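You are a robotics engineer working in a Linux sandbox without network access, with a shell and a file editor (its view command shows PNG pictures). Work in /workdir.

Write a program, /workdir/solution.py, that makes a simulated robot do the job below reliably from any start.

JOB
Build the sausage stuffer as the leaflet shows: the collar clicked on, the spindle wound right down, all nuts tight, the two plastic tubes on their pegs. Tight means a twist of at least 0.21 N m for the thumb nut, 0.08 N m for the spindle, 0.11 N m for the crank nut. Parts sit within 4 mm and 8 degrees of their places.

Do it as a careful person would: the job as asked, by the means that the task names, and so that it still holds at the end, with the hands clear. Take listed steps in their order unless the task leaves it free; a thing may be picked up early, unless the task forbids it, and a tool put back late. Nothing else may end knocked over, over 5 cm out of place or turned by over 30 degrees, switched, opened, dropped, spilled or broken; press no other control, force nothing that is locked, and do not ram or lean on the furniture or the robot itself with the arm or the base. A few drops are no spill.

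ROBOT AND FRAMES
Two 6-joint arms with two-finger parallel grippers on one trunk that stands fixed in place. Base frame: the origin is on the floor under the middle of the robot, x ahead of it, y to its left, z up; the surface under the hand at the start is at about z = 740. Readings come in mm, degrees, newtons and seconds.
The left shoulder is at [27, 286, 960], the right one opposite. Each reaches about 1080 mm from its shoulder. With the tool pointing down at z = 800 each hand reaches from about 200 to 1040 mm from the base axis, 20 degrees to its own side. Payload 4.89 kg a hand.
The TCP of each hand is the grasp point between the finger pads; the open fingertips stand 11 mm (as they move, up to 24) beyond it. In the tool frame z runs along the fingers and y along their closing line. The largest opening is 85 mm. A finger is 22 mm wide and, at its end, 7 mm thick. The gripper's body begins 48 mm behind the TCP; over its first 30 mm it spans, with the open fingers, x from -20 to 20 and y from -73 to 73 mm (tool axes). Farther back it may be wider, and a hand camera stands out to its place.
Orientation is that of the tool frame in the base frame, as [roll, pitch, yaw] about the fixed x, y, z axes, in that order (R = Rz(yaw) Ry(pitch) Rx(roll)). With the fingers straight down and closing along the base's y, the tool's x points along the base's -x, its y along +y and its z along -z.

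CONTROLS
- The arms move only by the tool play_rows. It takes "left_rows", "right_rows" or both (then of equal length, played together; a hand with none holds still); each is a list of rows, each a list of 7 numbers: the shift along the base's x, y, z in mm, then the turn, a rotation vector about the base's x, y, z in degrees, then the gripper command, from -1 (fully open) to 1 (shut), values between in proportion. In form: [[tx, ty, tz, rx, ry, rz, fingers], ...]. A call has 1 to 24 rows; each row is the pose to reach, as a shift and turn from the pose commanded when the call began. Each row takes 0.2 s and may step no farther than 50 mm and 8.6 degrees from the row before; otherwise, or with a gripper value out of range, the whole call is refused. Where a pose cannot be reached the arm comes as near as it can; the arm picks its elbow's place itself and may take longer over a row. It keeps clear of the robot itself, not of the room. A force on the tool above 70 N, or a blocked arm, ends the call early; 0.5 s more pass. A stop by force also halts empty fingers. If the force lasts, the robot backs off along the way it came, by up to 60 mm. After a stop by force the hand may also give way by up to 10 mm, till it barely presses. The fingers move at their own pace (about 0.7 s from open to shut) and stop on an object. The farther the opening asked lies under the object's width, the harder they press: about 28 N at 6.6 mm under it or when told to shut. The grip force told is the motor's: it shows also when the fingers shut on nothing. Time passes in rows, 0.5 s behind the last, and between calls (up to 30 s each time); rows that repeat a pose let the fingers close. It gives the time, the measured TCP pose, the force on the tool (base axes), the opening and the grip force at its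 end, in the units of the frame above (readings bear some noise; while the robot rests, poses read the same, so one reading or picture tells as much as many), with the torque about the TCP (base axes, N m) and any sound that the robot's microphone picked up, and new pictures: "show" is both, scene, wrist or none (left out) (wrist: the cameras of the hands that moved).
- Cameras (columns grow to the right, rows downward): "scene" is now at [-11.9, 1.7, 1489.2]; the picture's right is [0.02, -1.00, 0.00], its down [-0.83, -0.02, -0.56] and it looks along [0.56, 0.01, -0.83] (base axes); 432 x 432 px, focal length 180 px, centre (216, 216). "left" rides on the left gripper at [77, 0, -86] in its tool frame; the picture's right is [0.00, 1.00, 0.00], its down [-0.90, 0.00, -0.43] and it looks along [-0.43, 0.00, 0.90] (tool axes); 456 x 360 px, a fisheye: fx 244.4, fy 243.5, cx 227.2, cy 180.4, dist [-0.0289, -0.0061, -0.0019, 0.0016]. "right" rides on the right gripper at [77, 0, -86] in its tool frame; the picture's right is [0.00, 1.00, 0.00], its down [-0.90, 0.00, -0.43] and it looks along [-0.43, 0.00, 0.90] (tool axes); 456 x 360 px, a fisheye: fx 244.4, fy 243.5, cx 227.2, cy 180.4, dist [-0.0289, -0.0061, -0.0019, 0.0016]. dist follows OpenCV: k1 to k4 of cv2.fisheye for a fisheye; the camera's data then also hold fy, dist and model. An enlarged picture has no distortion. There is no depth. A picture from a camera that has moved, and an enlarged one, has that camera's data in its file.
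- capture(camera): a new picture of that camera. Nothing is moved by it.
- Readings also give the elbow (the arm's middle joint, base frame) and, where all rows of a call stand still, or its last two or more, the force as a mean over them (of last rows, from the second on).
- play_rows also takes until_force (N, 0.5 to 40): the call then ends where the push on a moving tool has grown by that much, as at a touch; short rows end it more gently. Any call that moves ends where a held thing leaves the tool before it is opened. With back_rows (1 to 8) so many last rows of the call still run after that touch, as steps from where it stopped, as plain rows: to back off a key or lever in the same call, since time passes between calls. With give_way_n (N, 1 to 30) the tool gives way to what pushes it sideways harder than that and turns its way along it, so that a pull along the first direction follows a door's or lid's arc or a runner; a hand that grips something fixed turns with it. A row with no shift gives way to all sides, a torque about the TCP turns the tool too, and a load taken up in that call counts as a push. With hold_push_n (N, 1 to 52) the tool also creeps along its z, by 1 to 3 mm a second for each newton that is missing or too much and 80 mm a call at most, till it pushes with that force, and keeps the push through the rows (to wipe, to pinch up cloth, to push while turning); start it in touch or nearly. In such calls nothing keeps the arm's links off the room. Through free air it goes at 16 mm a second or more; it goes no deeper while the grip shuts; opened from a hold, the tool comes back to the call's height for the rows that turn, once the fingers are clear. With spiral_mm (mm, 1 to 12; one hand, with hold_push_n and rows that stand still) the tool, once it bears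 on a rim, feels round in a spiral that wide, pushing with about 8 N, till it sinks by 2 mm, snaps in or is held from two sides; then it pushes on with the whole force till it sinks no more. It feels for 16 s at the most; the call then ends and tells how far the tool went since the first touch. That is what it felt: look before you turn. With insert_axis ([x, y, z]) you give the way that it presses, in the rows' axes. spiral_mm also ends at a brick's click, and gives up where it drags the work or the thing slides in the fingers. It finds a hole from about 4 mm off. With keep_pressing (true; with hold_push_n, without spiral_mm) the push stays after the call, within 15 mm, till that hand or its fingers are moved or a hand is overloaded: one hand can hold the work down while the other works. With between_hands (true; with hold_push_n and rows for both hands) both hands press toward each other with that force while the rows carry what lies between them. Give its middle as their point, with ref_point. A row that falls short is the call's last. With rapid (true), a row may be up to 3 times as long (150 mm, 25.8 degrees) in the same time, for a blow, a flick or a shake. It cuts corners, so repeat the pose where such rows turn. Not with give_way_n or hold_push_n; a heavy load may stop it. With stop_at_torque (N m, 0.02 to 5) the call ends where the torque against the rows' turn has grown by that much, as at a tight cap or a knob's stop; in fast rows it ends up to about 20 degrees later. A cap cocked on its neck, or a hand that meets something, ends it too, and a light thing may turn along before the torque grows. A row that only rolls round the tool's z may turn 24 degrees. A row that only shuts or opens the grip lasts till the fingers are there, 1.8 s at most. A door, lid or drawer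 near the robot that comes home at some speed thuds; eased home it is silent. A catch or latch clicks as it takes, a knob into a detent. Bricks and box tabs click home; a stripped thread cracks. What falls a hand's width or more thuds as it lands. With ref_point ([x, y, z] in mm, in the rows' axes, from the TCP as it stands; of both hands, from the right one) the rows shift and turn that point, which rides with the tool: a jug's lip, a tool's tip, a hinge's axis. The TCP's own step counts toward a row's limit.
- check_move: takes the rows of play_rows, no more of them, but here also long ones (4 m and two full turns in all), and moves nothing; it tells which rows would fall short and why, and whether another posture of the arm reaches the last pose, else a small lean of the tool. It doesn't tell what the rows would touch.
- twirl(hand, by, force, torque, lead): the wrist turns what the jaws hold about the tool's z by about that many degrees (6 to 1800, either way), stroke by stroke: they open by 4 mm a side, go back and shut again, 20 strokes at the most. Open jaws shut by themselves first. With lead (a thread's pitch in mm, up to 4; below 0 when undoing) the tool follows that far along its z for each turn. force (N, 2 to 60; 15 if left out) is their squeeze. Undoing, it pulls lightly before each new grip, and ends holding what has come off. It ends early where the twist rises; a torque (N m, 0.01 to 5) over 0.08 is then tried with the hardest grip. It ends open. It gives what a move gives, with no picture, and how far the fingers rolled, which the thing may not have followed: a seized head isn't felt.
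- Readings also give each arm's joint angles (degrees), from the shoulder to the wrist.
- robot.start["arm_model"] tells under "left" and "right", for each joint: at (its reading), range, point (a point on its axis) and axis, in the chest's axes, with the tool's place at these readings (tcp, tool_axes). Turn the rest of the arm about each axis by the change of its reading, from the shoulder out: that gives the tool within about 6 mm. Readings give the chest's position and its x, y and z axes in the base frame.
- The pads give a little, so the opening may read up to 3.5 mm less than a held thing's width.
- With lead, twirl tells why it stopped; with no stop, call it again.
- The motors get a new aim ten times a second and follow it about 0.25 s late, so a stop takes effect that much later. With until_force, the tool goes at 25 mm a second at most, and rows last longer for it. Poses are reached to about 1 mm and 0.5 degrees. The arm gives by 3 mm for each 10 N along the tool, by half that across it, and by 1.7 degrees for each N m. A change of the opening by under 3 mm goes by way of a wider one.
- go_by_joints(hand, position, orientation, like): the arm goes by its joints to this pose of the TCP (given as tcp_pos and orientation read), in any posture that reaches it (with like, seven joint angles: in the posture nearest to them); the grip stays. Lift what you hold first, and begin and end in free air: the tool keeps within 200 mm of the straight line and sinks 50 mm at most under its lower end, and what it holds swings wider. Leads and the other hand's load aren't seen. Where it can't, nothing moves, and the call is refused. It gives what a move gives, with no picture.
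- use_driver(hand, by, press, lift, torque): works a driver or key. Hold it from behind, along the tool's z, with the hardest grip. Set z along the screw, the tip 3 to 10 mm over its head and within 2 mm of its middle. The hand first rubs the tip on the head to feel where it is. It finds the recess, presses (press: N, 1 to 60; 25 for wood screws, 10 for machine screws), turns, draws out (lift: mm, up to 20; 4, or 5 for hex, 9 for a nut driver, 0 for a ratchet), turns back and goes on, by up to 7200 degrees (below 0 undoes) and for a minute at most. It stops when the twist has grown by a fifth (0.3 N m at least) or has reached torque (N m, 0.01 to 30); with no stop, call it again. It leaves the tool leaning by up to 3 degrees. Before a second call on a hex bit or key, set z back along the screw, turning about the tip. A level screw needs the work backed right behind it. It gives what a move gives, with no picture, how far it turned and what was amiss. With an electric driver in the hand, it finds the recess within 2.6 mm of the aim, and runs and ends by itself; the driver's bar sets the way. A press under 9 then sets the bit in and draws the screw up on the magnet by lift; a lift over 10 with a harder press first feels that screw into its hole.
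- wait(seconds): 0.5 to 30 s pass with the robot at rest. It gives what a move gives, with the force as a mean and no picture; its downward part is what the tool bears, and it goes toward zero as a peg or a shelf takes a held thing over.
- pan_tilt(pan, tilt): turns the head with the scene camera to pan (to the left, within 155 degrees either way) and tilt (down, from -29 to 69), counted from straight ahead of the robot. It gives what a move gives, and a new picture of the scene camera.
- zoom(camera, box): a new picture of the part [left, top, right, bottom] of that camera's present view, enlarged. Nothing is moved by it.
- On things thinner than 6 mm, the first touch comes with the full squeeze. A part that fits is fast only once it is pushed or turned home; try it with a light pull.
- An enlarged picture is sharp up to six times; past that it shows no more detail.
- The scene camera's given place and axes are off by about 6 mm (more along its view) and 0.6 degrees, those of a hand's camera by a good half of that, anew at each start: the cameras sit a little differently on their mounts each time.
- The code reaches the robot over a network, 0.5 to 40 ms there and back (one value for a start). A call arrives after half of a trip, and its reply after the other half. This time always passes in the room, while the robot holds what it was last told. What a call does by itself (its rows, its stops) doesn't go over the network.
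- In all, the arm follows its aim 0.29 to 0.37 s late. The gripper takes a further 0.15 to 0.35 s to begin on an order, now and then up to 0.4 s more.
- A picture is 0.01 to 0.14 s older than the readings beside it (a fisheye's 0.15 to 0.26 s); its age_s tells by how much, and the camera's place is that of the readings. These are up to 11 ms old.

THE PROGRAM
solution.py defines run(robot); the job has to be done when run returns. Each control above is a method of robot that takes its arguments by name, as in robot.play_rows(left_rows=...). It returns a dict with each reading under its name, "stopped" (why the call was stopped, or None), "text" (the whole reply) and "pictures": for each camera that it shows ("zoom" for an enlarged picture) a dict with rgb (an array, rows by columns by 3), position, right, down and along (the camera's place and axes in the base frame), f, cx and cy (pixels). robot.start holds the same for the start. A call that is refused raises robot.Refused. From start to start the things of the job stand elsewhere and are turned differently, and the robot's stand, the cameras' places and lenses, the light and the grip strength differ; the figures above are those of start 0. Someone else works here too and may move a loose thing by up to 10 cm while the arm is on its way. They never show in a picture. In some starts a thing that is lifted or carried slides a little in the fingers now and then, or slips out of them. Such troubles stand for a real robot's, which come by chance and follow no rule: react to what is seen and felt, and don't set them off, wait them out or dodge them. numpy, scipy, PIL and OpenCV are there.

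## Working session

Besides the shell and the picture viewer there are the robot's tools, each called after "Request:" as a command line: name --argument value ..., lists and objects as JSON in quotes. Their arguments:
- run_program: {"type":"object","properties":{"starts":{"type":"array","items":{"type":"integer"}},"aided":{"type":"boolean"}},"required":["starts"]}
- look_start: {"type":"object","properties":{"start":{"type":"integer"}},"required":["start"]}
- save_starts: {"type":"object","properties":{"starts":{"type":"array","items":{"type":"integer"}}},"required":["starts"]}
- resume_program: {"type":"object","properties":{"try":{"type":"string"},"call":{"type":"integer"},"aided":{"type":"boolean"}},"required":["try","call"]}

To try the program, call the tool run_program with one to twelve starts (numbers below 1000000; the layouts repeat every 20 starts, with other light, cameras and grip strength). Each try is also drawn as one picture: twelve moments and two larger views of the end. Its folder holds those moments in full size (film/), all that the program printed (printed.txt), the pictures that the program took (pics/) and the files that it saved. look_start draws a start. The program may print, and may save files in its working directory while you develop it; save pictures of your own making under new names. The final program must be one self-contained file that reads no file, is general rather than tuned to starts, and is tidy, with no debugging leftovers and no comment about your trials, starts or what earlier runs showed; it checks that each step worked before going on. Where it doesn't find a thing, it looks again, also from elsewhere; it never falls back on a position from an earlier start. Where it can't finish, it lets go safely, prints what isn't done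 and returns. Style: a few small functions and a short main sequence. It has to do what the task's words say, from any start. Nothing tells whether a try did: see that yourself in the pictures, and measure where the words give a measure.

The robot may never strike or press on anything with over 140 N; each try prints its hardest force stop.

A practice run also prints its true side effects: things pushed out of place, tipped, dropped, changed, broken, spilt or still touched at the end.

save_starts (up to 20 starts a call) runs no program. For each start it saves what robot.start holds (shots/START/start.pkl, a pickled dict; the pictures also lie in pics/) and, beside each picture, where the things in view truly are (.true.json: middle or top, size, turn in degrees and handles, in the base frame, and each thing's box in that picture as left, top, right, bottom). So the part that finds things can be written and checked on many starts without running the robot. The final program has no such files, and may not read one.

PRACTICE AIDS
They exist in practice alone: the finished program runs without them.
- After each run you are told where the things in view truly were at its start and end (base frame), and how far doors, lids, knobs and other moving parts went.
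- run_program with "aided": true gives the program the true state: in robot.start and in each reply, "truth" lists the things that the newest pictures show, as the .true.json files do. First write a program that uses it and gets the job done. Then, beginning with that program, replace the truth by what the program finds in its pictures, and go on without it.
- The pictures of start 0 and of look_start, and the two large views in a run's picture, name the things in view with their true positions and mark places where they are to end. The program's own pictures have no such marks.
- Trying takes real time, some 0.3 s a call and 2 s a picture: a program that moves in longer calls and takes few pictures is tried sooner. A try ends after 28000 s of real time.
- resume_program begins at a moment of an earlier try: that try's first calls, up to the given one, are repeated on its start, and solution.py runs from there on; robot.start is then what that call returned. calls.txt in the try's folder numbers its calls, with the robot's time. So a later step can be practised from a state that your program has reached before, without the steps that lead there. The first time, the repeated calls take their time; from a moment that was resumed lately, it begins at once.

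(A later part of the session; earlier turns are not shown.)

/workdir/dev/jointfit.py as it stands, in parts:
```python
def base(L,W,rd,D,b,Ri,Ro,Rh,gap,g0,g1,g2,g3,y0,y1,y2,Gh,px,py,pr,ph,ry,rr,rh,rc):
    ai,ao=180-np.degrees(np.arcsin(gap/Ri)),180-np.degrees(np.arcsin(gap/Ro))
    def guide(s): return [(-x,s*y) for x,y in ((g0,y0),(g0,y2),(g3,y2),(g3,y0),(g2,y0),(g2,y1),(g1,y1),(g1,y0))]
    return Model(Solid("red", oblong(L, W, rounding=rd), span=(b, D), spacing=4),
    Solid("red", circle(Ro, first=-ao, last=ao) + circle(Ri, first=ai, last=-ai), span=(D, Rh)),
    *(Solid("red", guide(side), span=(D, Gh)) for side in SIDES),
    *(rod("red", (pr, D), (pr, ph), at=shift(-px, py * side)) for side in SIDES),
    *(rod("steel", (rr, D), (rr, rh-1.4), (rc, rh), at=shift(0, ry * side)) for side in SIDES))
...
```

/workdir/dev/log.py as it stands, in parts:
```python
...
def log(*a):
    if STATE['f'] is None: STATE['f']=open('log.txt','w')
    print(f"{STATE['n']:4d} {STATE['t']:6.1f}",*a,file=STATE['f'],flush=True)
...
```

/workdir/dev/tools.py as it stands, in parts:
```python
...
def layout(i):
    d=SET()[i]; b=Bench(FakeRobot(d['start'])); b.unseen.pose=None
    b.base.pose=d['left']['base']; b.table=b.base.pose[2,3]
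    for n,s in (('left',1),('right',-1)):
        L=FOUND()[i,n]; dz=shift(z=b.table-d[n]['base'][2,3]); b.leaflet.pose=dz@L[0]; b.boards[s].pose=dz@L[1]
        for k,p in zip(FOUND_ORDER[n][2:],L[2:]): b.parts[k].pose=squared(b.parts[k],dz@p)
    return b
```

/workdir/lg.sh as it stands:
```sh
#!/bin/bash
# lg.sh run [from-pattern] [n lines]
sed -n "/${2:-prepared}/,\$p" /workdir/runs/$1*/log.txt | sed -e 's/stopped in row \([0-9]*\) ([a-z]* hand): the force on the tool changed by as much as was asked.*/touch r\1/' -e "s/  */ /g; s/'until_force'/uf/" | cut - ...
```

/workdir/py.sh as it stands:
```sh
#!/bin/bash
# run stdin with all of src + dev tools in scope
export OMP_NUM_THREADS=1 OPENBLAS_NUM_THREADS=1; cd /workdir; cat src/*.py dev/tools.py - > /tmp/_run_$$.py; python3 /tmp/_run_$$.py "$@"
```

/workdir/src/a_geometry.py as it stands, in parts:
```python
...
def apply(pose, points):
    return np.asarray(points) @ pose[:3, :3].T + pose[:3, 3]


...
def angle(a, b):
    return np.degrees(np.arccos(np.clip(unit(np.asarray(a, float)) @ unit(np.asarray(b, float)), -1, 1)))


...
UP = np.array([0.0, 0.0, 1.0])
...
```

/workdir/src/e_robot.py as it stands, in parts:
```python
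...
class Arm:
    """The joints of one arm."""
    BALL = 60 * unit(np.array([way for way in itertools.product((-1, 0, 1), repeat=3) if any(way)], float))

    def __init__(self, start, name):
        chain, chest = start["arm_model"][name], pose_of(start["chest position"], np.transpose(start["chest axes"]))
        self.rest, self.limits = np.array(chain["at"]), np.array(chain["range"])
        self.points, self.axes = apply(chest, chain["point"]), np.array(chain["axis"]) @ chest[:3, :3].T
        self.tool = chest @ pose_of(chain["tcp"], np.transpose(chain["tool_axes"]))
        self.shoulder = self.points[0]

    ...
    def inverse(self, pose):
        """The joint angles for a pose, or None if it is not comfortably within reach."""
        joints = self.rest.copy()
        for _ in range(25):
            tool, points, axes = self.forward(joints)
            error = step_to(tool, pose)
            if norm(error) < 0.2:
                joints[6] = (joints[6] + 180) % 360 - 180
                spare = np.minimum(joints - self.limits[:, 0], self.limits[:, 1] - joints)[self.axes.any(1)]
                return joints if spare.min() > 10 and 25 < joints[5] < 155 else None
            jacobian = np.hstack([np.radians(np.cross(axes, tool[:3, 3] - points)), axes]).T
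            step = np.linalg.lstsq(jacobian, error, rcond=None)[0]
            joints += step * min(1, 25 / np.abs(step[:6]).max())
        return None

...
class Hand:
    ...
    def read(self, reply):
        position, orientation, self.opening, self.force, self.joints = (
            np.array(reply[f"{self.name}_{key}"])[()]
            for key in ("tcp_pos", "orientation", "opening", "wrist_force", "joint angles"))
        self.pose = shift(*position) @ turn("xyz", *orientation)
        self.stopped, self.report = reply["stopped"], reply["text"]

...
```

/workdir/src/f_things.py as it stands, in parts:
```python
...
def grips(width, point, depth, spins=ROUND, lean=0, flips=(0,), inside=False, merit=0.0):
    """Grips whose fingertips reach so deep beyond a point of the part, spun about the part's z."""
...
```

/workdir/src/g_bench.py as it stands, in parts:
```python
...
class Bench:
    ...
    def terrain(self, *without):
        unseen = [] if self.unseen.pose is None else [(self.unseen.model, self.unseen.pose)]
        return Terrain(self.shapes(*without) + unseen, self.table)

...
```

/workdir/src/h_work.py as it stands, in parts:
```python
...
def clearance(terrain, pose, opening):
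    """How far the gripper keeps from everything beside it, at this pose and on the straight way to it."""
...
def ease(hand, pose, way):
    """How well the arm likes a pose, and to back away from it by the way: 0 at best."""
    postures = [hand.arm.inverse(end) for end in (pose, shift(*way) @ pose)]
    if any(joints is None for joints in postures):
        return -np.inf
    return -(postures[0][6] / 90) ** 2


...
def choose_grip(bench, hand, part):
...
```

```bash
cd /workdir && python3 - <<'EOF'
p='src/e_robot.py'; s=open(p).read()
s=s.replace('''                spare = np.minimum(joints - self.limits[:, 0], self.limits[:, 1] - joints)[self.axes.any(1)]
                return joints if spare.min() > 10 and 25 < joints[5] < 155 else None''','''                spare = np.minimum(joints - self.limits[:, 0], self.limits[:, 1] - joints)
                return joints if (spare >= self.SPARE).all() and 25 < joints[5] < 155 else None''')
s=s.replace('''    BALL = 60''','''    SPARE = (10, 10, -1, 2, 10, 10, 6)
    BALL = 60''')
open(p,'w').write(s)
EOF
./py.sh <<'EOF'
for i in range(20):
    b=layout(i); out=[]
    for k,part in enumerate(b.parts):
        if k in (1,4,6,9,12,13,15,16):
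          for hand in (b.hands[part.side],b.hands[-part.side]):
           try:
            g=choose_grip(b,hand,part); c=clearance(b.terrain(part),part.pose@g.pose,max(g.opening,g.width))
            if hand.side!=part.side: out.append(f'other:{part.name}')
            break
           except Trouble:
            T=b.terrain(part); cs=[clearance(T,part.pose@g.pose,max(g.opening,g.width)) for g in part.grips]; es=[ease(hand,part.pose@g.pose,60*UP) for g in part.grips[::4]]
            if hand.side!=part.side: out.append(f'NO:{part.name}(t{angle(part.pose[:3,2],UP):.0f} z{apply(part.pose,part.model.skin)[:,2].min()-b.table:.1f} c{max(cs)} e{max(es):.1f})')
        part.pose=b.base.pose@part.seat
    print(i,' '.join(out),flush=True)
EOF
python3 dev.py first=2 resume=018_start2 extra=dev/x1.py; (for i in $(seq 1 30); do sleep 20; top -bn1 | head -12 | tail -6; done > /tmp/top.txt 2>&1 &)
```

```text
0 other:seal other:thumb nut
1 
2 other:seal NO:thumb nut(t50 z-0.8 c0 e-0.0) NO:crank(t16 z-0.2 c0 e-inf)
3 
4 NO:steel tube(t95 z10.9 c12 e-0.2) other:thumb nut
5 
6 other:seal other:crank nut
7 other:collar NO:bridge(t1 z-0.5 c0 e-inf)
8 other:crank
9 other:crank nut
10 
11 NO:bridge(t24 z8.3 c0 e-inf)
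12 
13 other:seal NO:crank(t3 z-0.6 c0 e-inf) other:crank nut
14 NO:crank(t89 z5.4 c0 e-inf)
15 
16 
17 other:seal
18 NO:crank(t88 z6.0 c0 e-inf)
19 
resume at call 93
1359 lines
```

```bash
cd /workdir && cat >> dev/x1.py <<'EOF'
_take0=take
def take(bench,part):
    h=bench.hands[part.side]
    if max(ease(h,part.pose@g.pose,60*UP) for g in part.grips[::3])==-np.inf: part.side=-part.side; log('other hand')
    return _take0(bench,part)
EOF
python3 dev.py first=2 resume=018_start2 extra=dev/x1.py
```

```text
resume at call 93
1364 lines
```

Request:
resume_program --try "018_start2" --call 93

```text
start 2: the program ran to its end; ended at 1385 s after 381 calls; force stops 0; side effects: none; picture: runs/019_start2/film.png
truly, at the start (base frame, mm): stuffer base middle [501.0, -27.0, 825.0], turned -89.0 degrees; stuffer barrel middle [584.0, 170.0, 790.0], turned -90.0 degrees; steel tube middle [394.0, 140.0, 766.0], turned -90.0 degrees; locking fork middle [505.0, 160.0, 777.0], turned -90.0 degrees; piston middle [597.0, 320.0, 794.0], turned -90.0 degrees; piston seal middle [323.0, 316.0, 755.0], turned 103.0 degrees; seal plate middle [493.0, 320.0, 765.0], turned -90.0 degrees; stuffer bridge middle [535.0, -270.0, 765.0], turned -90.0 degrees; spacer middle [610.0, -200.0, 810.0], turned -90.0 degrees; washer middle [465.0, -200.0, 757.0], turned -90.0 degrees; white tube middle [582.0, -392.0, 790.0], turned 9.0 degrees; spacer middle [610.0, -255.0, 810.0], turned -90.0 degrees; washer middle [465.0, -255.0, 757.0], turned -90.0 degrees; black tube middle [644.0, -420.0, 790.0], turned -46.0 degrees; crank middle [547.0, -468.0, 765.0], turned -9.0 degrees; stem collar middle [483.0, 247.0, 755.0], turned -49.0 degrees
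truly, at the end (base frame, mm): stuffer base middle [501.0, -27.0, 825.0], turned -89.0 degrees; stuffer barrel middle [488.0, -27.0, 798.0], turned -91.0 degrees; steel tube middle [407.0, -26.0, 773.0], turned -91.0 degrees; locking fork middle [443.0, -27.0, 785.0], turned -89.0 degrees; piston middle [501.0, -27.0, 806.0], turned -148.0 degrees; piston seal middle [323.0, 316.0, 755.0], turned 103.0 degrees; seal plate middle [501.0, -27.0, 786.0], turned 25.0 degrees; stuffer bridge middle [501.0, -26.0, 890.0], turned -89.0 degrees; spacer middle [499.0, 47.0, 818.0], turned -65.0 degrees; washer middle [499.0, 48.0, 894.0], turned -34.0 degrees; white tube middle [432.0, 44.0, 798.0], turned 40.0 degrees; spacer middle [503.0, -101.0, 818.0], turned -57.0 degrees; washer middle [503.0, -101.0, 894.0], turned -88.0 degrees; black tube middle [435.0, -101.0, 798.0], turned -10.0 degrees; crank middle [547.0, -468.0, 765.0], turned -9.0 degrees; stem collar middle [501.0, -27.0, 802.0], turned -74.0 degrees
t 1385 cpu 47
```

```bash
cd /workdir; head -40 /tmp/top.txt | cut -c1-110; ./lg.sh 019 "===== 4" 120 250
```

```text
  PID USER      PR  NI    VIRT    RES    SHR S  %CPU  %MEM     TIME+ COMMAND
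    1 root      10 -10   67084  12860   9972 S   0.0   0.3   0:12.37 process_a+
    2 root      20   0       0      0      0 S   0.0   0.0   0:00.00 kthreadd
    3 root      20   0       0      0      0 S   0.0   0.0   0:00.00 pool_work+
    4 root       0 -20       0      0      0 I   0.0   0.0   0:00.00 kworker/R+
    5 root       0 -20       0      0      0 I   0.0   0.0   0:00.00 kworker/R+
  PID USER      PR  NI    VIRT    RES    SHR S  %CPU  %MEM     TIME+ COMMAND
 2016 agent     20   0    8484   5580   3324 R   4.9   0.1   0:00.01 top
    1 root      10 -10   67156  12908   9972 S   0.0   0.3   0:12.44 process_a+
    2 root      20   0       0      0      0 S   0.0   0.0   0:00.00 kthreadd
    3 root      20   0       0      0      0 S   0.0   0.0   0:00.00 pool_work+
    4 root       0 -20       0      0      0 I   0.0   0.0   0:00.00 kworker/R+
  PID USER      PR  NI    VIRT    RES    SHR S  %CPU  %MEM     TIME+ COMMAND
    1 root      10 -10   67160  12912   9972 S   0.0   0.3   0:12.49 process_a+
    2 root      20   0       0      0      0 S   0.0   0.0   0:00.00 kthreadd
    3 root      20   0       0      0      0 S   0.0   0.0   0:00.00 pool_work+
    4 root       0 -20       0      0      0 I   0.0   0.0   0:00.00 kworker/R+
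    5 root       0 -20       0      0      0 I   0.0   0.0   0:00.00 kworker/R+
  PID USER      PR  NI    VIRT    RES    SHR S  %CPU  %MEM     TIME+ COMMAND
  594 root      20   0   20408  14748   5600 S   4.9   0.4   0:29.57 python3.13
    1 root      10 -10   67160  12912   9972 S   0.0   0.3   0:12.54 process_a+
    2 root      20   0       0      0      0 S   0.0   0.0   0:00.00 kthreadd
    3 root      20   0       0      0      0 S   0.0   0.0   0:00.00 pool_work+
    4 root       0 -20       0      0      0 I   0.0   0.0   0:00.00 kworker/R+
  PID USER      PR  NI    VIRT    RES    SHR S  %CPU  %MEM     TIME+ COMMAND
 2015 agent     20   0  447916 138284  49116 R  54.1   3.4   0:01.45 python3.13
    1 root      10 -10   68488  13896   9972 S   4.9   0.3   0:12.60 process_a+
  594 root      20   0   20408  14748   5600 S   4.9   0.4   0:29.75 python3.13
 1529 root      20   0       0      0      0 I   4.9   0.0   0:03.96 kdamond.0
 2028 agent     20   0    8484   5584   3328 R   4.9   0.1   0:00.01 top
  PID USER      PR  NI    VIRT    RES    SHR S  %CPU  %MEM     TIME+ COMMAND
  594 root      20   0   20408  14748   5600 S   4.9   0.4   0:29.93 python3.13
    1 root      10 -10   68156  13616   9972 S   0.0   0.3   0:12.66 process_a+
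    2 root      20   0       0      0      0 S   0.0   0.0   0:00.00 kthreadd
    3 root      20   0       0      0      0 S   0.0   0.0   0:00.00 pool_work+
    4 root       0 -20       0      0      0 I   0.0   0.0   0:00.00 kworker/R+
  PID USER      PR  NI    VIRT    RES    SHR S  %CPU  %MEM     TIME+ COMMAND
  594 root      20   0   20408  14748   5600 S   4.9   0.4   0:30.12 python3.13
 2036 agent     20   0    8484   5584   3328 R   4.9   0.1   0:00.01 top
    1 root      10 -10   68384  13840   9972 S   0.0   0.3   0:12.72 process_a+
 50 325.2 ===== 4 seal
 50 325.2 > take seal
 50 325.2 other hand
 51 331.1 22r [-130.2 546.2 134. -0.3 2.1 0.3] l -> [ 399.4 518.3 1088.2] F [-0.7 0. -0.3] w 23.0 0.1 
 52 337.5 24r [ 52.4 704.1 -136.2 17.7 -13.2 98.8] r -> [450.1 185.7 953.9] F [0.6 0.6 0.3] w 40.8 0.2 
 53 339.6 7r [-116.2 107.8 -44.4 3.1 -0.1 15.1] r -> [335.7 293.5 908.7] F [ 0.3 0. -0.9] w 40.8 0.1 
 55 343.4 19r [-35.6 11.7 -0.2 -0. -0.1 -89.9] r -> [303.5 304.5 904.4] F [-0.5 -0.2 -0.1] w 40.8 0.1 right hand out of reach, approached as far as the arm can: row 15 (row 15: the arm would meet the other arm; short by 4.0 mm and 8.0 degrees)
 56 343.4 fit#8 measure SEAL sup 0.84 moved [-0.2 0.4 -0.3 1. 1.2 -0.5] at [323.9 317.2 750.1] tilt 14.7
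 57 347.5 9r [ 5.8 12.6 -98.4 -16.1 -0.3 22.2] r -> [308.4 313.1 843.9] F [-0.1 0.5 0.6] w 40.8 0.2 right hand out of reach, approached as far as the arm can: row 5 (row 5: the arm would meet the other arm; short by 12.0 mm and 3.0 degrees)
 58 347.5 fit#9 measure SEAL sup 0.77 moved [-0. -0.1 -0. 0.1 0. -0.9] at [323.9 317.1 750.1] tilt 14.7
 59 348.8 10r [ 9.8 4. -71.8 -6.2 0.1 8.4] r {uf: 4.0} -> [308.4 313. 843.9] F [-0.1 0.1 0.5] w 40.8 0.0 right hand out of reach, approached as far as the arm can: row 1 (row 1: the arm would meet the other arm; short by 19.0 mm and 5.0 degrees)
 60 350.3 2r [0. 0. 0. 0. 0. 0.] r -> [308.4 313.1 843.9] F [-0.6 0. -0.1] w 58.8 0.1 
 60 350.3 TROUBLE take the fingers missed the seal
 60 350.3 FAILED the fingers missed the seal
 61 352.4 7r [ 0. 0. 60. 0. 0. 0.] r -> [308.5 313.4 903.4] F [ 1. 0.2 -0.3] w 58.8 0.0 
 61 352.4 done seal [-169.6 346.2 -14.9] tilt 14.7 27s cpu 4
 61 352.4 ===== 5 seal plate
 61 352.4 > take seal plate
 62 358.3 24r [ 228.8 -687.8 180.2 -2. 12.5 -36.3] r -> [ 535.3 -374.5 1082.1] F [-0.4 -0.2 0.6] w 58.8 0.1 
 63 360.6 8r [-137.3 -145.6 5.5 4.1 1.8 -14.7] r -> [ 398.6 -519.4 1089.2] F [ 0.2 -0.2 0.4] w 58.8 0.0 
 64 365.0 15r [ 79.5 -177.1 -170.3 -11.2 -20.5 -57. ] l -> [479.5 341.3 918.6] F [ 0.3 -0.5 0.7] w 42.1 0.1 
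 66 369.5 18r [ -7.3 -33.9 -0.7 0.1 0.1 90.1] l -> [472.6 308.8 918.4] F [-0.3 -0.3 0.2] w 42.1 0.0 
 67 369.5 fit#10 measure PLATE sup 0.63 moved [ 0.9 -0.2 -1.6 -0.6 -0.4 0. ] at [493.3 320.8 755.1] tilt 0.4
 68 373.2 10r [ 21.1 11.9 -95.7 -7.2 21.5 -25.9] l -> [494.5 320.4 822.1] F [-0.8 -1.3 0.6] w 42.1 0.0 
 69 373.2 fit#11 measure PLATE sup 0.62 moved [-0. -0. -0.1 -0. -0.1 -0. ] at [493.2 320.8 755.1] tilt 0.3
 70 375.9 8r [ -1.1 0.3 -34.4 0.1 -0.2 1.6] l {uf: 4.0} -> [493.7 320.1 787.8] F [ 0.5 -0.4 0.2] w 42.1 0.0 
 71 377.4 2r [0. 0. 0. 0. 0. 0.] l -> [493.6 320.1 787.6] F [0.1 0.3 0.6] w 27.5 25.7 
 72 379.1 5r [ 0. 0. 40. 0. 0. 0.] l -> [492.6 321.1 827.4] F [-0.5 -0.1 -1. ] w 27.5 25.8 
 72 379.1 > hover
 73 385.6 24r [ 7.7 -347.8 72.7 -0. -0.6 116.9] l -> [499.9 -27.1 902.2] F [ 0.1 0.4 -2.2] w 27.5 25.9 
 74 385.6 fit#12 check_load PLATE sup 0.55 moved [ 0.2 -1.3 -0.5 -0. -0.2 -0. ] at [501.2 -26.7 870.1] tilt 0.2
 75 386.8 2r [ -0.8 -0.2 -15.6 0. 0. 0. ] l -> [499. -27. 885.4] F [-0.8 -0.5 -0.7] w 27.5 26.0 
 75 386.8 > lower
 76 388.7 6r [-0. 0. -7.8 0. 0. 0. ] l {uf: 4.0} -> [499. -27.9 877.6] F [-0.1 0.5 -0.9] w 27.5 26.2 
 77 391.4 10r [ -0. 0. -46. 0. 0. 0.] l {uf: 6.0} -> [499.9 -26.8 830. ] F [ 0.6 0.5 -1.1] w 27.5 25.9 
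 78 392.7 3r [-0. 0. -3.4 0. 0. 0. ] l {uf: 4.0} -> [499.9 -27.9 827.1] F [-0.1 -0.3 -1.4] w 27.5 25.5 
 78 392.7 > let_go
 79 394.0 2r [0. 0. 0. 0. 0. 0.] l -> [499.9 -27.9 827.1] F [ 0.6 -0.9 0.3] w 35.0 0.0 
 80 395.7 5r [-0.1 -0.1 57. 0. 0. 0. ] l -> [497.8 -27.5 885.2] F [ 0.6 -0.2 0.6] w 35.0 0.0 
 80 395.7 > inspect seal plate
 81 401.5 24r [ 1.4 -20.8 60. -0.3 -1.9 -157.7] l -> [500.8 -48.3 945.9] F [ 0.5 -0.4 0.5] w 35.0 0.0 
 82 404.4 11r [ 0.3 -7.6 -11.6 -0.5 -1.7 -57.1] l -> [500.7 -55.8 933.1] F [-0.3 1.3 0.8] w 35.0 0.0 
 84 408.6 17r [28.7 28.1 0.5 0.1 0.1 90. ] l -> [530. -27.6 933.7] F [0. 0.4 0. ] w 35.0 0.0 
 85 408.6 fit#13 inspect PLATE sup 0.64 moved [-1.1 0.2 3.6 0.3 0.6 -0.9] at [500.1 -27.3 776.1] tilt 0.9
 85 408.6 done seal plate [-0.5 -1.7 3.6] tilt 0.8 56s cpu 4
 85 408.6 ===== 6 collar
 85 408.6 > take collar
 86 412.8 14r [-57.5 271. -47.8 4.1 -19.7 23.3] l -> [471.8 242.4 884.9] F [ 0.2 -0.1 0.2] w 41.4 0.0 
 88 417.2 18r [ 5.8 16.3 1. -0.3 -0.1 -90.4] l -> [477.8 259.3 886.9] F [ 0.3 0.4 -0.7] w 41.4 0.0 
 89 417.2 fit#14 measure COLLAR sup 0.67 moved [ 0.5 -0.1 -1.2 5.4 1.4 -1.8] at [483.3 247.6 746.5] tilt 1.4
 90 421.9 16r [ 5.9 -10.2 -75.9 12. 20.8 67.7] l -> [484.3 248.5 812. ] F [ 0.2 0.1 -0.6] w 41.4 0.1 
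 91 421.9 fit#15 measure COLLAR sup 0.69 moved [ 0.2 0.1 -0.1 1.2 -1.5 -0.9] at [483.5 247.7 746.5] tilt 1.1
 92 424.7 9r [ -1.4 -0.7 -36. 1.2 -1.5 0.7] l {uf: 4.0} -> [483.2 248.2 776.1] F [ 0.5 -0.1 0.3] w 41.4 0.0 
 93 427.1 2r [0. 0. 0. 0. 0. 0.] l -> [483.2 248.2 776.2] F [0.1 0.2 0.1] w 27.0 31.2 
 94 428.8 5r [ 0. 0. 40. 0. 0. 0.] l -> [483. 248.2 815.5] F [-0.2 -0.6 0.4] w 27.0 31.5 
 94 428.8 > hover
 95 433.2 17r [ 17.7 -275.2 81.6 0.2 1.2 -25.2] l -> [499.7 -25.7 894.6] F [-1.4 -0.3 0.5] w 27.0 31.4 
 96 433.2 fit#16 check_load COLLAR sup 0.67 moved [-0.3 0.5 0.1 -0.2 -0.4 -0. ] at [499.7 -25.3 864.8] tilt 0.3
 97 434.4 2r [ 0.7 -1.5 -10.4 0. 0. 0. ] l -> [500.6 -28. 885.2] F [ 0.8 0. -0.2] w 27.0 31.0 
 98 435.3 1r [-0.2 0.8 -1. 0. 0. 0. ] l -> [500.5 -27.9 885.1] F [ 0.4 0.2 -0.2] w 27.0 31.5 
 99 436.2 1r [-0.1 0.7 -0.9 0. 0. 0. ] l -> [500.5 -27. 884.3] F [-0.1 0.1 0.7] w 27.0 30.9 
 99 436.2 > lower
 100 438.3 7r [-0. 0. -9.1 0. 0. 0. ] l {uf: 4.0} -> [500.8 -26.1 875.5] F [-0.3 -0.6 -0.7] w 27.0 31.3 
 101 440.8 9r [ -0. 0. -42.3 0. 0. 0. ] l {uf: 6.0} -> [501. -26.1 833. ] F [-0.1 -0.6 0.2] w 27.0 31.4 
 102 442.2 4r [-0. 0. -4.8 0. 0. 0. ] l {uf: 4.0} -> [501. -26.2 828.4] F [0.2 0. 0.7] w 27.0 31.3 
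 102 442.2 > let_go
 103 443.9 2r [0. 0. 0. 0. 0. 0.] l -> [501. -26.2 828.4] F [ 0.8 -0.2 -0.5] w 33.7 0.0 
 103 443.9 > click
 104 445.0 2r [ 0. 0. 14. 0. 0. 0.] l -> [500.7 -27.8 842.2] F [ 0.2 -0.2 0.4] w 33.7 0.1 
 105 446.5 2r [0. 0. 0. 0. 0. 0.] l -> [500.7 -27.8 842.2] F [0.2 0.2 0.4] w 18.9 0.1 
 106 448.3 5r [ 0. 0. -12. 0. 0. 0.] l {uf: 4.0} -> [500.2 -26.6 833.6] F [ 0.3 -0.9 1.4] w 18.9 0.1 STOP touch r5
 107 451.4 12r [0. 0. 0. 0. 0. 0.] l {'hold_push_n': 15} -> [500.5 -26.9 833.4] F [-2.7 1.8 13.9] w 18.9 0.3 
 108 454.5 12r [0. 0. 0. 0. 0. 0.] l {'hold_push_n': 35} -> [501. -27.3 833.2] F [-3.6 3.2 33.4] w 20.0 2.1 
 109 456.0 4r [-0.2 0.2 43. 0. 0. 0. ] l -> [499.9 -26.3 860.4] F [ 0.6 -0.2 -0.2] w 18.9 0.0 
 109 456.0 > inspect collar
 110 459.6 14r [ -0.4 -29.6 88.9 -1.7 -1.4 -67.6] l -> [499.8 -55.4 949.7] F [ 0.4 0.4 -0.7] w 18.9 0.1 
 112 463.8 17r [29.6 27.7 -0.4 -0. 0. 89.9] l -> [529.7 -28.4 948.8] F [-0.1 0. 0.4] w 18.9 0.0 
 113 463.8 fit#17 inspect COLLAR sup 0.71 moved [ 0.6 0.5 2.7 3.4 -1.4 -2.4] at [501.6 -25.4 793.1] tilt 3.7
 113 463.8 done collar [1. 0.2 2.7] tilt 3.7 55s cpu 2
 113 463.8 ===== 7 spacer
 113 463.8 > take spacer
 114 469.5 23r [-129.7 548.4 140.3 -0.1 2.1 0.5] l -> [ 399.5 520.9 1090. ] F [-0.6 0.2 1.4] w 18.9 0.0 
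 115 474.1 17r [ 197.4 285.8 -107.7 12.8 -19.5 65.9] r -> [ 596.4 -234.2 981.4] F [ 0.3 -0.4 0. ] w 40.1 0.1 
 117 478.4 17r [-20.8 49. 0.1 0.1 -0.1 -90.1] r -> [ 575.7 -184.7 981.5] F [ 0.7 -0.2 -0.8] w 40.1 0.1 
 118 478.4 fit#18 measure SPACER sup 0.79 moved [-0.2 0.7 0.1 -0. 0.2 -0.1] at [ 610. -198.6 746.8] tilt 0.1
 119 482.8 11r [ 34.5 -13.7 -78.6 1.9 22.6 35.2] r -> [ 609.2 -197.4 902.3] F [0.4 0.3 0.1] w 30.1 0.1 
 120 482.8 fit#19 measure SPACER sup 0.75 moved [ 0. -0. 0.1 0. 0. 0.1] at [ 610. -198.6 746.9] tilt 0.1
 121 485.5 9r [ 1. -1.1 -34.3 0.2 -0.1 1.4] r {uf: 4.0} -> [ 610.7 -199.4 868.3] F [-0.2 -1.1 0.4] w 30.1 0.1 
 122 487.0 2r [0. 0. 0. 0. 0. 0.] r -> [ 610.7 -199.4 868.3] F [ 0.5 -0.6 0.5] w 15.1 26.4 
 123 488.7 5r [ 0. 0. 40. 0. 0. 0.] r -> [ 611.3 -199.4 907.4] F [0.3 0. 0.6] w 15.1 26.3 
 123 488.7 > hover
 124 492.8 15r [-112. 248. 142.4 -0.1 -0.2 32.4] r -> [ 499.4 47.7 1051.8] F [-0.8 0.9 0. ] w 15.1 25.8 
 125 492.8 fit#20 check_load SPACER sup 0.66 moved [-1. 0.8 0.2 0.2 -0.4 0. ] at [499.6 48.5 930.2] tilt 0.6
 126 493.9 2r [ 0.7 -0.1 -14.8 0. 0.6 0.1] r -> [ 499.4 48.1 1036.3] F [-0.2 0.7 -0.8] w 15.1 25.8 
 127 494.9 1r [ 0.5 -0.6 0.7 0. 0. 0. ] r -> [ 500.5 47.8 1037.2] F [-0.2 -0.1 -0.5] w 15.1 26.4 
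 128 495.7 1r [-0.6 -0.3 -0.2 0. 0. 0. ] r -> [ 499.4 47.1 1036.9] F [-0.2 -0.6 0.5] w 15.1 26.0 
 129 496.6 1r [0.5 0.4 0.1 0. 0. 0. ] r -> [ 499.6 48.1 1036.9] F [ 1. 0.1 -0.7] w 15.1 25.9 
 130 497.5 1r [ 0.3 -0.6 0.1 0. 0. 0. ] r -> [ 500.6 48. 1036.4] F [-0.2 -0.2 -0.6] w 15.1 25.7 
 131 498.4 1r [-0.7 -0.5 0.6 0. 0. 0. ] r -> [ 499.5 47.2 1037.6] F [ 0.5 0. -0.7] w 15.1 25.8 
 131 498.4 > lower
 132 500.5 7r [-0. 0. -9.6 0. 0. 0. ] r {uf: 4.0} -> [ 499.4 47.3 1027.9] F [-1.1 0.8 0. ] w 15.1 26.2 
 133 502.1 24r [ -0. 0. -117. 0. 0. 0.] r {uf: 6.0} -> [ 499.4 47.2 1012.8] F [-1.2 -0.1 -1. ] w 15.1 26.3 STOP touch r5
 134 507.6 24r [ -0. 0. -35.8 0. 0. 0. ] r {uf: 4.0} -> [499.4 47.2 977.7] F [ 0.8 0.6 -1.4] w 15.1 25.6 
 135 513.1 24r [ -0. 0. -35.8 0. 0. 0. ] r {uf: 4.0} -> [499.6 47. 942.1] F [ 0. 1. -0.9] w 14.8 26.2 
 136 518.6 24r [ -0. 0. -35.8 0. 0. 0. ] r {uf: 4.0} -> [500. 47.2 905.9] F [-0.5 2.5 -0.1] w 14.8 26.3 
 137 523.3 21r [ -0. 0. -31.3 0. 0. 0. ] r {uf: 4.0} -> [499.5 47.6 878.7] F [ 0.9 0.6 -1.6] w 14.8 25.9 STOP touch r21
 137 523.3 > let_go
 138 524.8 2r [0. 0. 0. 0. 0. 0.] r -> [499. 47. 878.7] F [0.4 0.1 0. ] w 23.3 0.0 
 139 526.1 3r [ 0.2 0. 35. 0. 0. 0. ] r -> [500.8 47.6 914.1] F [-0.4 0.1 0.1] w 23.3 0.1 
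 139 526.1 > inspect spacer
 140 529.3 12r [-34.7 -0.9 54.9 10.4 -23.8 -43.6] r -> [465.1 46.1 968.5] F [-0.4 0.6 0.5] w 23.3 0.1 
 142 533.8 18r [ 35.7 -30.7 0.5 0. -0.1 89.8] r -> [501. 14.8 969. ] F [ 0.3 0.5 -0.2] w 23.3 0.0 
 143 533.8 fit#21 inspect SPACER sup 0.77 moved [ 0.2 -0.2 0.3 -0. -0.1 -0. ] at [498.9 48.4 755.4] tilt 0.2
 143 533.8 done spacer [-0.2 -0.1 0.3] tilt 0.2 70s cpu 3
 143 533.8 ===== 8 spacer
 143 533.8 > take spacer
 144 538.0 14r [ 91.6 -302.1 12.7 -2.7 0.8 -29.9] r -> [ 592.8 -288.2 982.7] F [-0.3 -0.8 0.2] w 40.1 0.0 
 146 542.5 18r [-16.1 51. -1. -0.2 0.2 -90.3] r -> [ 575.9 -235.3 981.6] F [ 0. -0.6 -0.1] w 40.1 0.0 
 147 542.5 fit#22 measure SPACER sup 0.80 moved [ 0.2 1. 0.1 0.2 0.1 -0.2] at [ 609.9 -253.6 747. ] tilt 0.1
 148 546.8 10r [ 34.3 -18.2 -78.5 5.4 21.8 26.7] r -> [ 611. -253. 903.] F [-0.2 0.1 0.3] w 30.2 0.0 
```

```bash
cd /workdir && ./lg.sh 019 "===== 9" 400 400 | grep -v -e '^ *[0-9]* [0-9.]* [0-9]*r \[[^]]*\] r -> \[[^]]*\] F \[[^]]*\] w [0-9.]* [0-9.]* *$' | grep -v -e '> ' -e NOTHING | head -5; ./lg.sh 019 "===== 9" 400 420 | grep -v -e '^ *[0-9]* [0-9.]* [0-9]*r \[[^]]*\] r -> \[[^]]*\] F \[[^]]*\] w [0-9.]* [0-9.]* *$' | grep -v ' > [a-z_]*' | head -150
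```

```text
 169 582.7 ===== 9 bridge
 173 590.5 fit#26 measure BRIDGE sup 0.85 moved [ 0.7 0.3 -0.6 -0. -0.3 0.1] at [ 535.2 -268.5 755.2] tilt 0.1
 175 596.4 fit#27 measure BRIDGE sup 0.76 moved [ 0. -0.1 -0. -0. -0.1 -0. ] at [ 535.2 -268.7 755.2] tilt 0.0
 180 606.3 fit#28 check_load BRIDGE sup 0.73 moved [ 0.9 0.1 -0.7 -0.1 -0.5 -0. ] at [500.4 -25.3 930.3] tilt 0.7
 191 630.6 fit#29 inspect BRIDGE sup 0.71 moved [-0.5 1.1 0.8 0.8 0.7 0. ] at [500.4 -25.3 880.5] tilt 0.9
 169 582.7 ===== 9 bridge
 173 590.5 fit#26 measure BRIDGE sup 0.85 moved [ 0.7 0.3 -0.6 -0. -0.3 0.1] at [ 535.2 -268.5 755.2] tilt 0.1
 175 596.4 fit#27 measure BRIDGE sup 0.76 moved [ 0. -0.1 -0. -0. -0.1 -0. ] at [ 535.2 -268.7 755.2] tilt 0.0
 176 599.1 8r [ -1.1 -0.1 -36.1 -0.4 -0.1 0. ] r {uf: 4.0} -> [ 534.6 -269.3 781.1] F [-0.3 -0.1 0.5] w 44.2 0.0 
 180 606.3 fit#28 check_load BRIDGE sup 0.73 moved [ 0.9 0.1 -0.7 -0.1 -0.5 -0. ] at [500.4 -25.3 930.3] tilt 0.7
 183 610.4 7r [-0. 0. -9.2 0. 0. 0. ] r {uf: 4.0} -> [500.5 -25.4 935.3] F [ 0.5 -1.4 -3.9] w 30.2 27.7 STOP touch r7
 184 617.8 2r [0. 0. 0. 0. 0. 0.] r {'hold_push_n': 9, 'spiral_mm': 4, 'insert_axis': [-0.0, 0.0, -1.0]} -> [501. -25.6 906.1] F [ 0.7 -0.2 -2.1] w 30.2 27.8 STOP stopped in row 2 (right hand): it sank and bears again, or is held from two sides; the commanded pose is now the measured one the right tool went since the first touch: [0.4, -0.3, -11.9]
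 185 619.0 3r [-0. 0. -3.5 0. 0. 0. ] r {uf: 4.0} -> [501. -25.6 906.1] F [ 0.3 0.1 -3.1] w 30.2 27.8 STOP touch r3
 191 630.6 fit#29 inspect BRIDGE sup 0.71 moved [-0.5 1.1 0.8 0.8 0.7 0. ] at [500.4 -25.3 880.5] tilt 0.9
 191 630.6 done bridge [-0.2 0.3 0.8] tilt 0.9 48s cpu 2
 191 630.6 ===== 10 washer
 195 638.2 fit#30 measure WASHER sup 0.67 moved [ 0.3 0.3 -2.3 -2.1 2.1 -0.4] at [ 465.1 -198.7 754.8] tilt 2.2
 197 641.6 fit#31 measure WASHER sup 0.66 moved [ 0.2 0.1 -0.1 0.5 -5.6 -0.3] at [ 465.3 -198.6 754.7] tilt 3.4
 198 644.3 8r [ -2.9 -0.1 -33.2 0.5 -5.6 -1.1] r {uf: 4.0} -> [ 464.5 -198.6 778.9] F [ 0. -0.2 -0.1] w 35.1 0.1 
 202 651.8 fit#32 check_load WASHER sup 0.65 moved [-0.9 0.6 -0.4 0.2 2.7 -0. ] at [500.8 49.9 928.6] tilt 2.9
 204 655.1 7r [-0. 0. -9.6 0. 0. 0. ] r {uf: 4.0} -> [498.8 46.5 930. ] F [ 0.7 -0.1 -0.8] w 21.4 28.2 
 205 656.2 2r [-0. 0. -6.2 0. 0. 0. ] r {uf: 6.0} -> [498.9 46.6 924.1] F [ 0.2 -0.5 0.1] w 21.4 28.4 
 206 657.7 4r [-0. 0. -5.3 0. 0. 0. ] r {uf: 4.0} -> [498.2 47.2 918.1] F [-0.3 -0.8 -0.1] w 21.4 27.9 
 212 668.1 fit#33 inspect WASHER sup 0.80 moved [-0.1 -0. 0.5 0.1 0.6 0.3] at [498.6 48.8 892. ] tilt 0.5
 212 668.1 done washer [-0.5 0.3 0.5] tilt 0.4 38s cpu 2
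 212 668.1 ===== 11 washer
 216 677.0 fit#34 measure WASHER sup 0.67 moved [ 0.5 0.1 -2.3 -1.6 0.7 -0.2] at [ 465.2 -253.8 754.6] tilt 2.2
 218 681.0 fit#35 measure WASHER sup 0.64 moved [ 0.1 0. -0.2 -0.2 -3.4 0.4] at [ 465.3 -253.7 754.4] tilt 1.2
 219 683.6 8r [ -4. -0.4 -35.4 -0.1 -3.3 -0.6] r {uf: 4.0} -> [ 463. -253.5 776.9] F [-0.6 0.6 -1.2] w 34.9 0.0 
 223 690.4 fit#36 check_load WASHER sup 0.67 moved [-0.3 1.2 -0.7 0.2 0.7 -0. ] at [501. -99.7 928.2] tilt 0.7
 225 693.6 7r [-0. 0. -9.6 0. 0. 0. ] r {uf: 4.0} -> [ 501.5 -101.5 928.3] F [0.2 0.7 0.7] w 21.5 28.6 
 226 694.7 2r [-0. 0. -6.5 0. 0. 0. ] r {uf: 6.0} -> [ 501.6 -101.3 922.7] F [-3.7 0.8 0.1] w 21.5 28.4 
 227 696.6 4r [-0. 0. -5.9 0. 0. 0. ] r {uf: 4.0} -> [ 501.7 -100.9 917.1] F [-0.8 -1.2 -0.2] w 21.5 28.5 STOP touch r4
 233 706.6 fit#37 inspect WASHER sup 0.79 moved [-1.2 -0.2 0.9 0.5 0.2 0.3] at [502.6 -99.5 892.4] tilt 0.8
 233 706.6 done washer [0.5 0.1 0.9] tilt 0.8 38s cpu 3
 233 706.6 ===== 12 thumb nut
 237 715.2 fit#38 measure THUMB_NUT sup 0.64 moved [-0.4 0.7 -1.4 3.8 5.7 2.1] at [ 335.7 -321.1 751.5] tilt 2.1
 239 718.9 fit#39 measure THUMB_NUT sup 0.62 moved [-0.3 0.2 0.2 1. 0.9 -0.3] at [ 335.3 -320.9 751.7] tilt 0.9
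 240 721.6 9r [ 0.1 -2.4 -33.9 1.1 1. 0.9] r {uf: 4.0} -> [ 334.5 -322.4 778.6] F [ 0.4 -0.2 0.5] w 43.6 0.2 
 244 730.4 fit#40 check_load THUMB_NUT sup 0.53 moved [-0.1 0.9 0.2 0.1 -0.5 0. ] at [500.4 50.7 926.9] tilt 0.5
 246 734.0 10r [ 0. 0. -14. 0. 0. 0.] r {uf: 4} -> [498.9 47.5 934.2] F [0.1 0.9 0.5] w 28.2 31.8 STOP touch r9
 246 734.0 touch at height 12.607997255087753 roll 39.5
 247 736.6 10r [ 0. 0. 0. -0.9 0.1 -170.5] r {'hold_push_n': 3} -> [498. 47.2 931.2] F [0.8 3.2 0.4] w 29.4 28.7 
 247 736.6 back: height 9.610345178330931 roll -149.5
 248 739.4 6r [ 0. 0. 0. -0.2 0.2 -100. ] r {'hold_push_n': 3, 'stop_at_torque': 0.05} -> [499.3 48.9 930.7] F [4.9 8.5 1.3] w 28.6 26.9 
 248 739.4 height 9.11575279218307 roll -50.5
 249 741.2 6r [ 0. 0. 0. 0.2 0.9 -100. ] r {'hold_push_n': 3, 'stop_at_torque': 0.05} -> [500.6 46.8 930.3] F [5.7 2.2 3. ] w 28.1 27.0 
 249 741.2 height 8.726039074506243 roll 49.4
 250 743.1 6r [ 0. 0. 0. 0.8 0.9 -100. ] r {'hold_push_n': 3, 'stop_at_torque': 0.05} -> [498.3 45.8 929.8] F [-0.2 -3. 3.4] w 28.1 26.7 
 250 743.1 height 8.213094071414293 roll 149.5
 251 795.6 twirl r {'by': 720, 'force': 15, 'lead': 2, 'torque': 0.3} -> [498.6 46.8 927.8] F [0.4 0.8 0.7] w 44.1 0.0 fingers rolled: 720.0 strokes: 5
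 251 795.6 torque right_torque: [-0.02, -0.03, 0.0] roll 150.1
 251 795.6 height 6.232141682362432
 252 848.5 twirl r {'by': 720, 'force': 15, 'lead': 2, 'torque': 0.3} -> [498.6 47.1 926. ] F [ 0. 0.1 -0.1] w 44.1 0.2 fingers rolled: 720.0 strokes: 5
 252 848.5 torque right_torque: [-0.03, 0.01, 0.02] roll 149.6
 252 848.5 height 4.42828351622418
 253 898.8 twirl r {'by': 720, 'force': 15, 'lead': 2, 'torque': 0.3} -> [499. 47.3 924. ] F [-0.9 1.2 0.8] w 42.4 0.0 STOP the twist at the wrist rose to the torque asked for fingers rolled: 483.0 strokes: 5
 253 898.8 torque right_torque: [-0.01, 0.05, 0.0] roll 43.1
 253 898.8 height 2.442607609442593
 259 908.5 fit#41 inspect THUMB_NUT sup 0.63 moved [-1.4 0.6 5.3 1.3 3.1 2.5] at [499.2 48.6 899.6] tilt 1.2
 259 908.5 done thumb nut [0.1 0.2 5.3] tilt 1.2 202s cpu 3
 259 908.5 ===== 13 thumb nut
 263 917.1 fit#42 measure THUMB_NUT sup 0.65 moved [-0.1 1. -1.1 5.9 -0.7 -0.2] at [ 366.9 -159.2 749.1] tilt 47.0
 265 922.4 fit#43 measure THUMB_NUT sup 0.65 moved [-0. -0.5 0.8 0. 0. 0. ] at [ 366.8 -159.7 749.9] tilt 47.0
 266 925.0 8r [ 0.1 -26.5 -22.5 0. 0.1 0.3] r {uf: 4.0} -> [ 366.1 -140.6 768.6] F [-0.2 0.1 0.4] w 44.1 0.1 
 270 934.2 fit#44 check_load THUMB_NUT sup 0.61 moved [ 1. 1.4 0.4 -0.1 1. 0. ] at [501.6 -97.4 926. ] tilt 1.3
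 273 938.3 10r [ 0. 0. -14. 0. 0. 0.] r {uf: 4} -> [ 501.6 -100.6 935.9] F [ 2.2 3.8 -2.3] w 30.0 29.2 STOP touch r8
 273 938.3 touch at height 14.523118954719745 roll 20.5
 274 940.8 9r [ 0. 0. 0. -4.1 -1. 170.4] r {'hold_push_n': 3} -> [ 501.2 -100.8 932.8] F [1.4 2.6 1.5] w 29.8 27.2 
 274 940.8 back: height 11.410656717111749 roll -149.5
 275 943.5 6r [ 0. 0. 0. 2.5 1.2 -100. ] r {'hold_push_n': 3, 'stop_at_torque': 0.05} -> [502.3 -99.8 932.5] F [4.2 7.6 2.1] w 28.3 25.0 
 275 943.5 height 11.092926912867071 roll -50.7
 276 945.6 6r [ 0. 0. 0. 2.8 2. -99.9] r {'hold_push_n': 3, 'stop_at_torque': 0.05} -> [ 502.8 -102. 931.4] F [4.9 3.4 1.7] w 28.6 25.4 
 276 945.6 height 10.079440127509425 roll 49.1
 277 947.5 6r [ 0. 0. 0. 2.4 2.7 -99.9] r {'hold_push_n': 3, 'stop_at_torque': 0.05} -> [ 501.5 -101.9 931. ] F [3. 1. 1.8] w 28.1 25.0 
 277 947.5 height 9.657937183034171 roll 149.3
 278 1001.3 twirl r {'by': 720, 'force': 15, 'lead': 2, 'torque': 0.3} -> [ 501.9 -101.5 928.7] F [ 0.1 0.4 -0.4] w 44.2 0.1 fingers rolled: 720.0 strokes: 5
 278 1001.3 torque right_torque: [0.0, 0.03, -0.02] roll 149.2
 278 1001.3 height 7.35047397127294
 279 1054.5 twirl r {'by': 720, 'force': 15, 'lead': 2, 'torque': 0.3} -> [ 501.5 -101.4 927.4] F [-0.7 0.7 0. ] w 44.2 0.1 fingers rolled: 720.0 strokes: 5
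 279 1054.5 torque right_torque: [-0.03, 0.0, 0.03] roll 148.9
 279 1054.5 height 6.080807835786114
 280 1104.3 twirl r {'by': 720, 'force': 15, 'lead': 2, 'torque': 0.3} -> [ 502.1 -101.1 926.5] F [-0.1 0.6 -1.1] w 42.9 0.0 STOP the twist at the wrist rose to the torque asked for fingers rolled: 483.0 strokes: 5
 280 1104.3 torque right_torque: [-0.01, -0.01, -0.01] roll 41.6
 280 1104.3 height 5.175369267069961
 286 1114.6 fit#45 inspect THUMB_NUT sup 0.64 moved [-0.8 -0.3 5.1 -2.9 0.7 3.9] at [502.6 -99.4 899.5] tilt 1.5
 286 1114.6 done thumb nut [0.4 0.1 5.1] tilt 1.5 206s cpu 3
 286 1114.6 ===== 14 spindle
 290 1123.8 fit#46 measure SPINDLE sup 0.40 moved [ 1.7 2.7 -0.4 2.8 -0.3 0.3] at [ 452.8 -503.4 739.8] tilt 0.4
 292 1127.5 fit#47 measure SPINDLE sup 0.45 moved [-0. 0.6 -0.2 0.6 0.1 2.3] at [ 452.8 -502.8 739.6] tilt 0.4
 293 1130.2 8r [ -0.3 -0.1 -34.6 0.5 0.2 -0.5] r {uf: 4.0} -> [ 452.2 -502.9 826.5] F [-0.4 0.7 -0.5] w 43.0 0.0 
 297 1138.9 fit#48 check_load SPINDLE sup 0.47 moved [-2.2 0.5 0.2 0.4 -0.8 -0.4] at [501.9 -23.2 916.7] tilt 0.8
 303 1145.2 10r [ 0. 0. -14. 0. 0. 0.] r {uf: 4} -> [499.9 -26.9 986.9] F [-0.5 0.8 -2.3] w 28.9 27.8 STOP touch r5
 303 1145.2 touch at height 50.593138548360315 roll 0.5
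 304 1147.6 8r [ 0. 0. 0. 1.7 0.6 150.5] r {'hold_push_n': 3} -> [499.9 -26.4 989.5] F [0.6 0.5 4.3] w 28.9 27.1 
 304 1147.6 back: height 53.2655270614609 roll -149.1
 305 1150.3 6r [ 0. 0. 0. -1.1 -0.3 -100. ] r {'hold_push_n': 3, 'stop_at_torque': 0.05} -> [501.3 -25.6 986.4] F [ 5.5 2.3 -0.5] w 28.9 26.3 
 305 1150.3 height 50.13056390052907 roll -49.8
 306 1152.2 6r [ 0. 0. 0. -0.7 0.1 -100. ] r {'hold_push_n': 3, 'stop_at_torque': 0.05} -> [501.8 -27.2 982.8] F [ 6.4 -0.3 -1.7] w 28.9 27.0 
 306 1152.2 height 46.53098319408683 roll 50.0
 307 1154.1 6r [ 0. 0. 0. 0.3 0.6 -100. ] r {'hold_push_n': 3, 'stop_at_torque': 0.05} -> [499.9 -27.3 979.6] F [ 2. -2.3 0.5] w 28.9 26.8 
 307 1154.1 height 43.28883655653324 roll 150.0
 308 1207.0 twirl r {'by': 720, 'force': 15, 'lead': 2, 'torque': 0.15} -> [501.2 -26.2 961.5] F [-0.5 0.3 -1. ] w 43.4 0.0 fingers rolled: 720.0 strokes: 5
 308 1207.0 torque right_torque: [-0.03, -0.02, 0.0] roll 149.9
 308 1207.0 height 25.206046939131312
 309 1255.2 twirl r {'by': 720, 'force': 15, 'lead': 2, 'torque': 0.15} -> [500.7 -26.7 949.4] F [ 0.1 0.3 -0.3] w 43.3 0.1 STOP the twist at the wrist rose to the torque asked for fingers rolled: 406.0 strokes: 5
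 309 1255.2 torque right_torque: [-0.04, 0.05, -0.01] roll -11.0
 309 1255.2 height 13.22193664734013
 315 1265.5 fit#49 inspect SPINDLE sup 0.44 moved [ -2.2 -2.4 3.5 -0.9 1. -10. ] at [502.1 -25.3 852.6] tilt 0.9
 315 1265.5 done spindle [1.5 0.3 3.5] tilt 0.9 151s cpu 3
 315 1265.5 ===== 15 crank
 319 1274.8 fit#50 measure CRANK sup 0.34 moved [ 0.8 1.4 0.9 3. 0.3 -0.2] at [ 520.8 -455.5 743.1] tilt 18.3
 319 1274.8 TROUBLE take there is no room to grip the crank
 319 1274.8 FAILED there is no room to grip the crank
 320 1277.1 done crank [ 430.2 11.4 -181.1] tilt 18.3 12s cpu 1
 320 1277.1 ===== 16 crank nut
 321 1279.7 11r [-205.1 59.1 -95.5 -0.1 0.1 10.9] r -> [ 335.1 -392.1 899.4] F [ 0.3 0.6 -1. ] w 41.1 0.1 right hand out of reach, approached as far as the arm can: row 8 (row 8: the arm would meet the robot's body; short by 17.0 mm and 1.0 degrees)
 324 1284.2 fit#51 measure CRANK_NUT sup 0.68 moved [ 0.3 -0.3 -2.8 1.6 -0.5 -0.9] at [ 333.3 -395.9 746.4] tilt 1.6
 326 1289.2 fit#52 measure CRANK_NUT sup 0.61 moved [ 0.1 0.1 0.2 0.2 -0.4 -0.3] at [ 333.5 -395.8 746.6] tilt 1.8
 327 1291.2 9r [ 0.7 -0.6 -34.8 -0.1 -0.2 -0.8] r {uf: 4.0} -> [ 331.1 -395.6 796.7] F [-0.4 -0.4 0.9] w 41.1 0.1 right hand out of reach, approached as far as the arm can: row 5 (row 5: the arm would meet the robot's body; short by 4.0 mm and 0.0 degrees)
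 328 1292.7 TROUBLE take the fingers missed the crank nut
 328 1292.7 FAILED the fingers missed the crank nut
 329 1294.8 done crank nut [-174.6 -366.7 -189.5] tilt 1.8 18s cpu 2
 329 1294.8 ===== 17 white tube
 333 1303.2 fit#53 measure WHITE_TUBE sup 0.57 moved [ 0.8 -0. -1.5 0.5 0.4 -0.6] at [ 582.2 -390.7 747.1] tilt 0.2
 335 1307.1 fit#54 measure WHITE_TUBE sup 0.57 moved [ 0. 0.1 0. 0.1 0. -0. ] at [ 582.2 -390.6 747.1] tilt 0.2
 336 1309.7 8r [ -0.3 -0.4 -35.5 0.4 0.2 0.2] r {uf: 4.0} -> [ 582.9 -390.3 830.2] F [-0.9 -0.3 0.3] w 29.1 0.1 
 340 1319.0 fit#55 check_load WHITE_TUBE sup 0.51 moved [-0.7 0.8 -0.5 0.3 -0.3 0. ] at [430.3 46.2 786.3] tilt 0.6
 347 1326.8 7r [-0. 0. -9.8 0. 0. 0. ] r {uf: 4.0} -> [431.4 44.2 849.1] F [1.2 0.2 0.3] w 14.8 23.4 
 348 1327.8 2r [-0. 0. -6.5 0. 0. 0. ] r {uf: 6.0} -> [431.2 43.8 842.6] F [ 0. 0.9 -0.1] w 14.8 23.8 
 349 1329.5 5r [-0. 0. -7.5 0. 0. 0. ] r {uf: 4.0} -> [431.9 43.9 838.1] F [-0.1 0.8 0.9] w 14.8 23.5 STOP touch r5
 355 1339.0 fit#56 inspect WHITE_TUBE sup 0.66 moved [-0.2 -0. 0.5 -0.1 0.1 0.1] at [431.3 45. 755.6] tilt 0.1
 355 1339.0 done white tube [ 0.1 -1. 0.5] tilt 0.1 44s cpu 3
 355 1339.0 ===== 18 black tube
 359 1348.5 fit#57 measure BLACK_TUBE sup 0.62 moved [ 1. 0.6 0.2 -0.1 -0.1 0.1] at [ 644. -418.5 747.1] tilt 0.2
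 361 1352.8 fit#58 measure BLACK_TUBE sup 0.62 moved [ 0. -0. 0.1 0. -0. -0. ] at [ 644. -418.6 747.2] tilt 0.2
 362 1355.5 8r [ -1.6 -0.2 -35.4 0.5 -0.3 1.6] r {uf: 4.0} -> [ 642.6 -419. 830.2] F [ 1. -0.9 -0.2] w 24.3 0.0 
 366 1364.2 fit#59 check_load BLACK_TUBE sup 0.59 moved [-1. 0.8 -0.5 0.4 -0.1 0. ] at [434.1 -98.3 790.3] tilt 0.4
 373 1371.9 7r [-0. 0. -9. 0. 0. 0.] r {uf: 4.0} -> [ 433.4 -102.8 849. ] F [ 0. -0.5 -0.3] w 10.5 32.0 
 374 1373.0 2r [-0. 0. -6.5 0. 0. 0. ] r {uf: 6.0} -> [ 433.3 -102.9 841.8] F [-0.3 0.6 -0.8] w 10.5 32.0 
 375 1375.0 5r [-0. 0. -6.8 0. 0. 0. ] r {uf: 4.0} -> [ 433.2 -101.7 837.9] F [-1. -0.2 0.7] w 10.5 31.6 STOP touch r5
 381 1385.3 fit#60 inspect BLACK_TUBE sup 0.69 moved [-0. -0.4 -0.1 -0.1 0.2 0.1] at [434.6 -99.7 755. ] tilt 0.2
 381 1385.3 done black tube [ 0.5 0.2 -0.1] tilt 0.2 46s cpu 3
```

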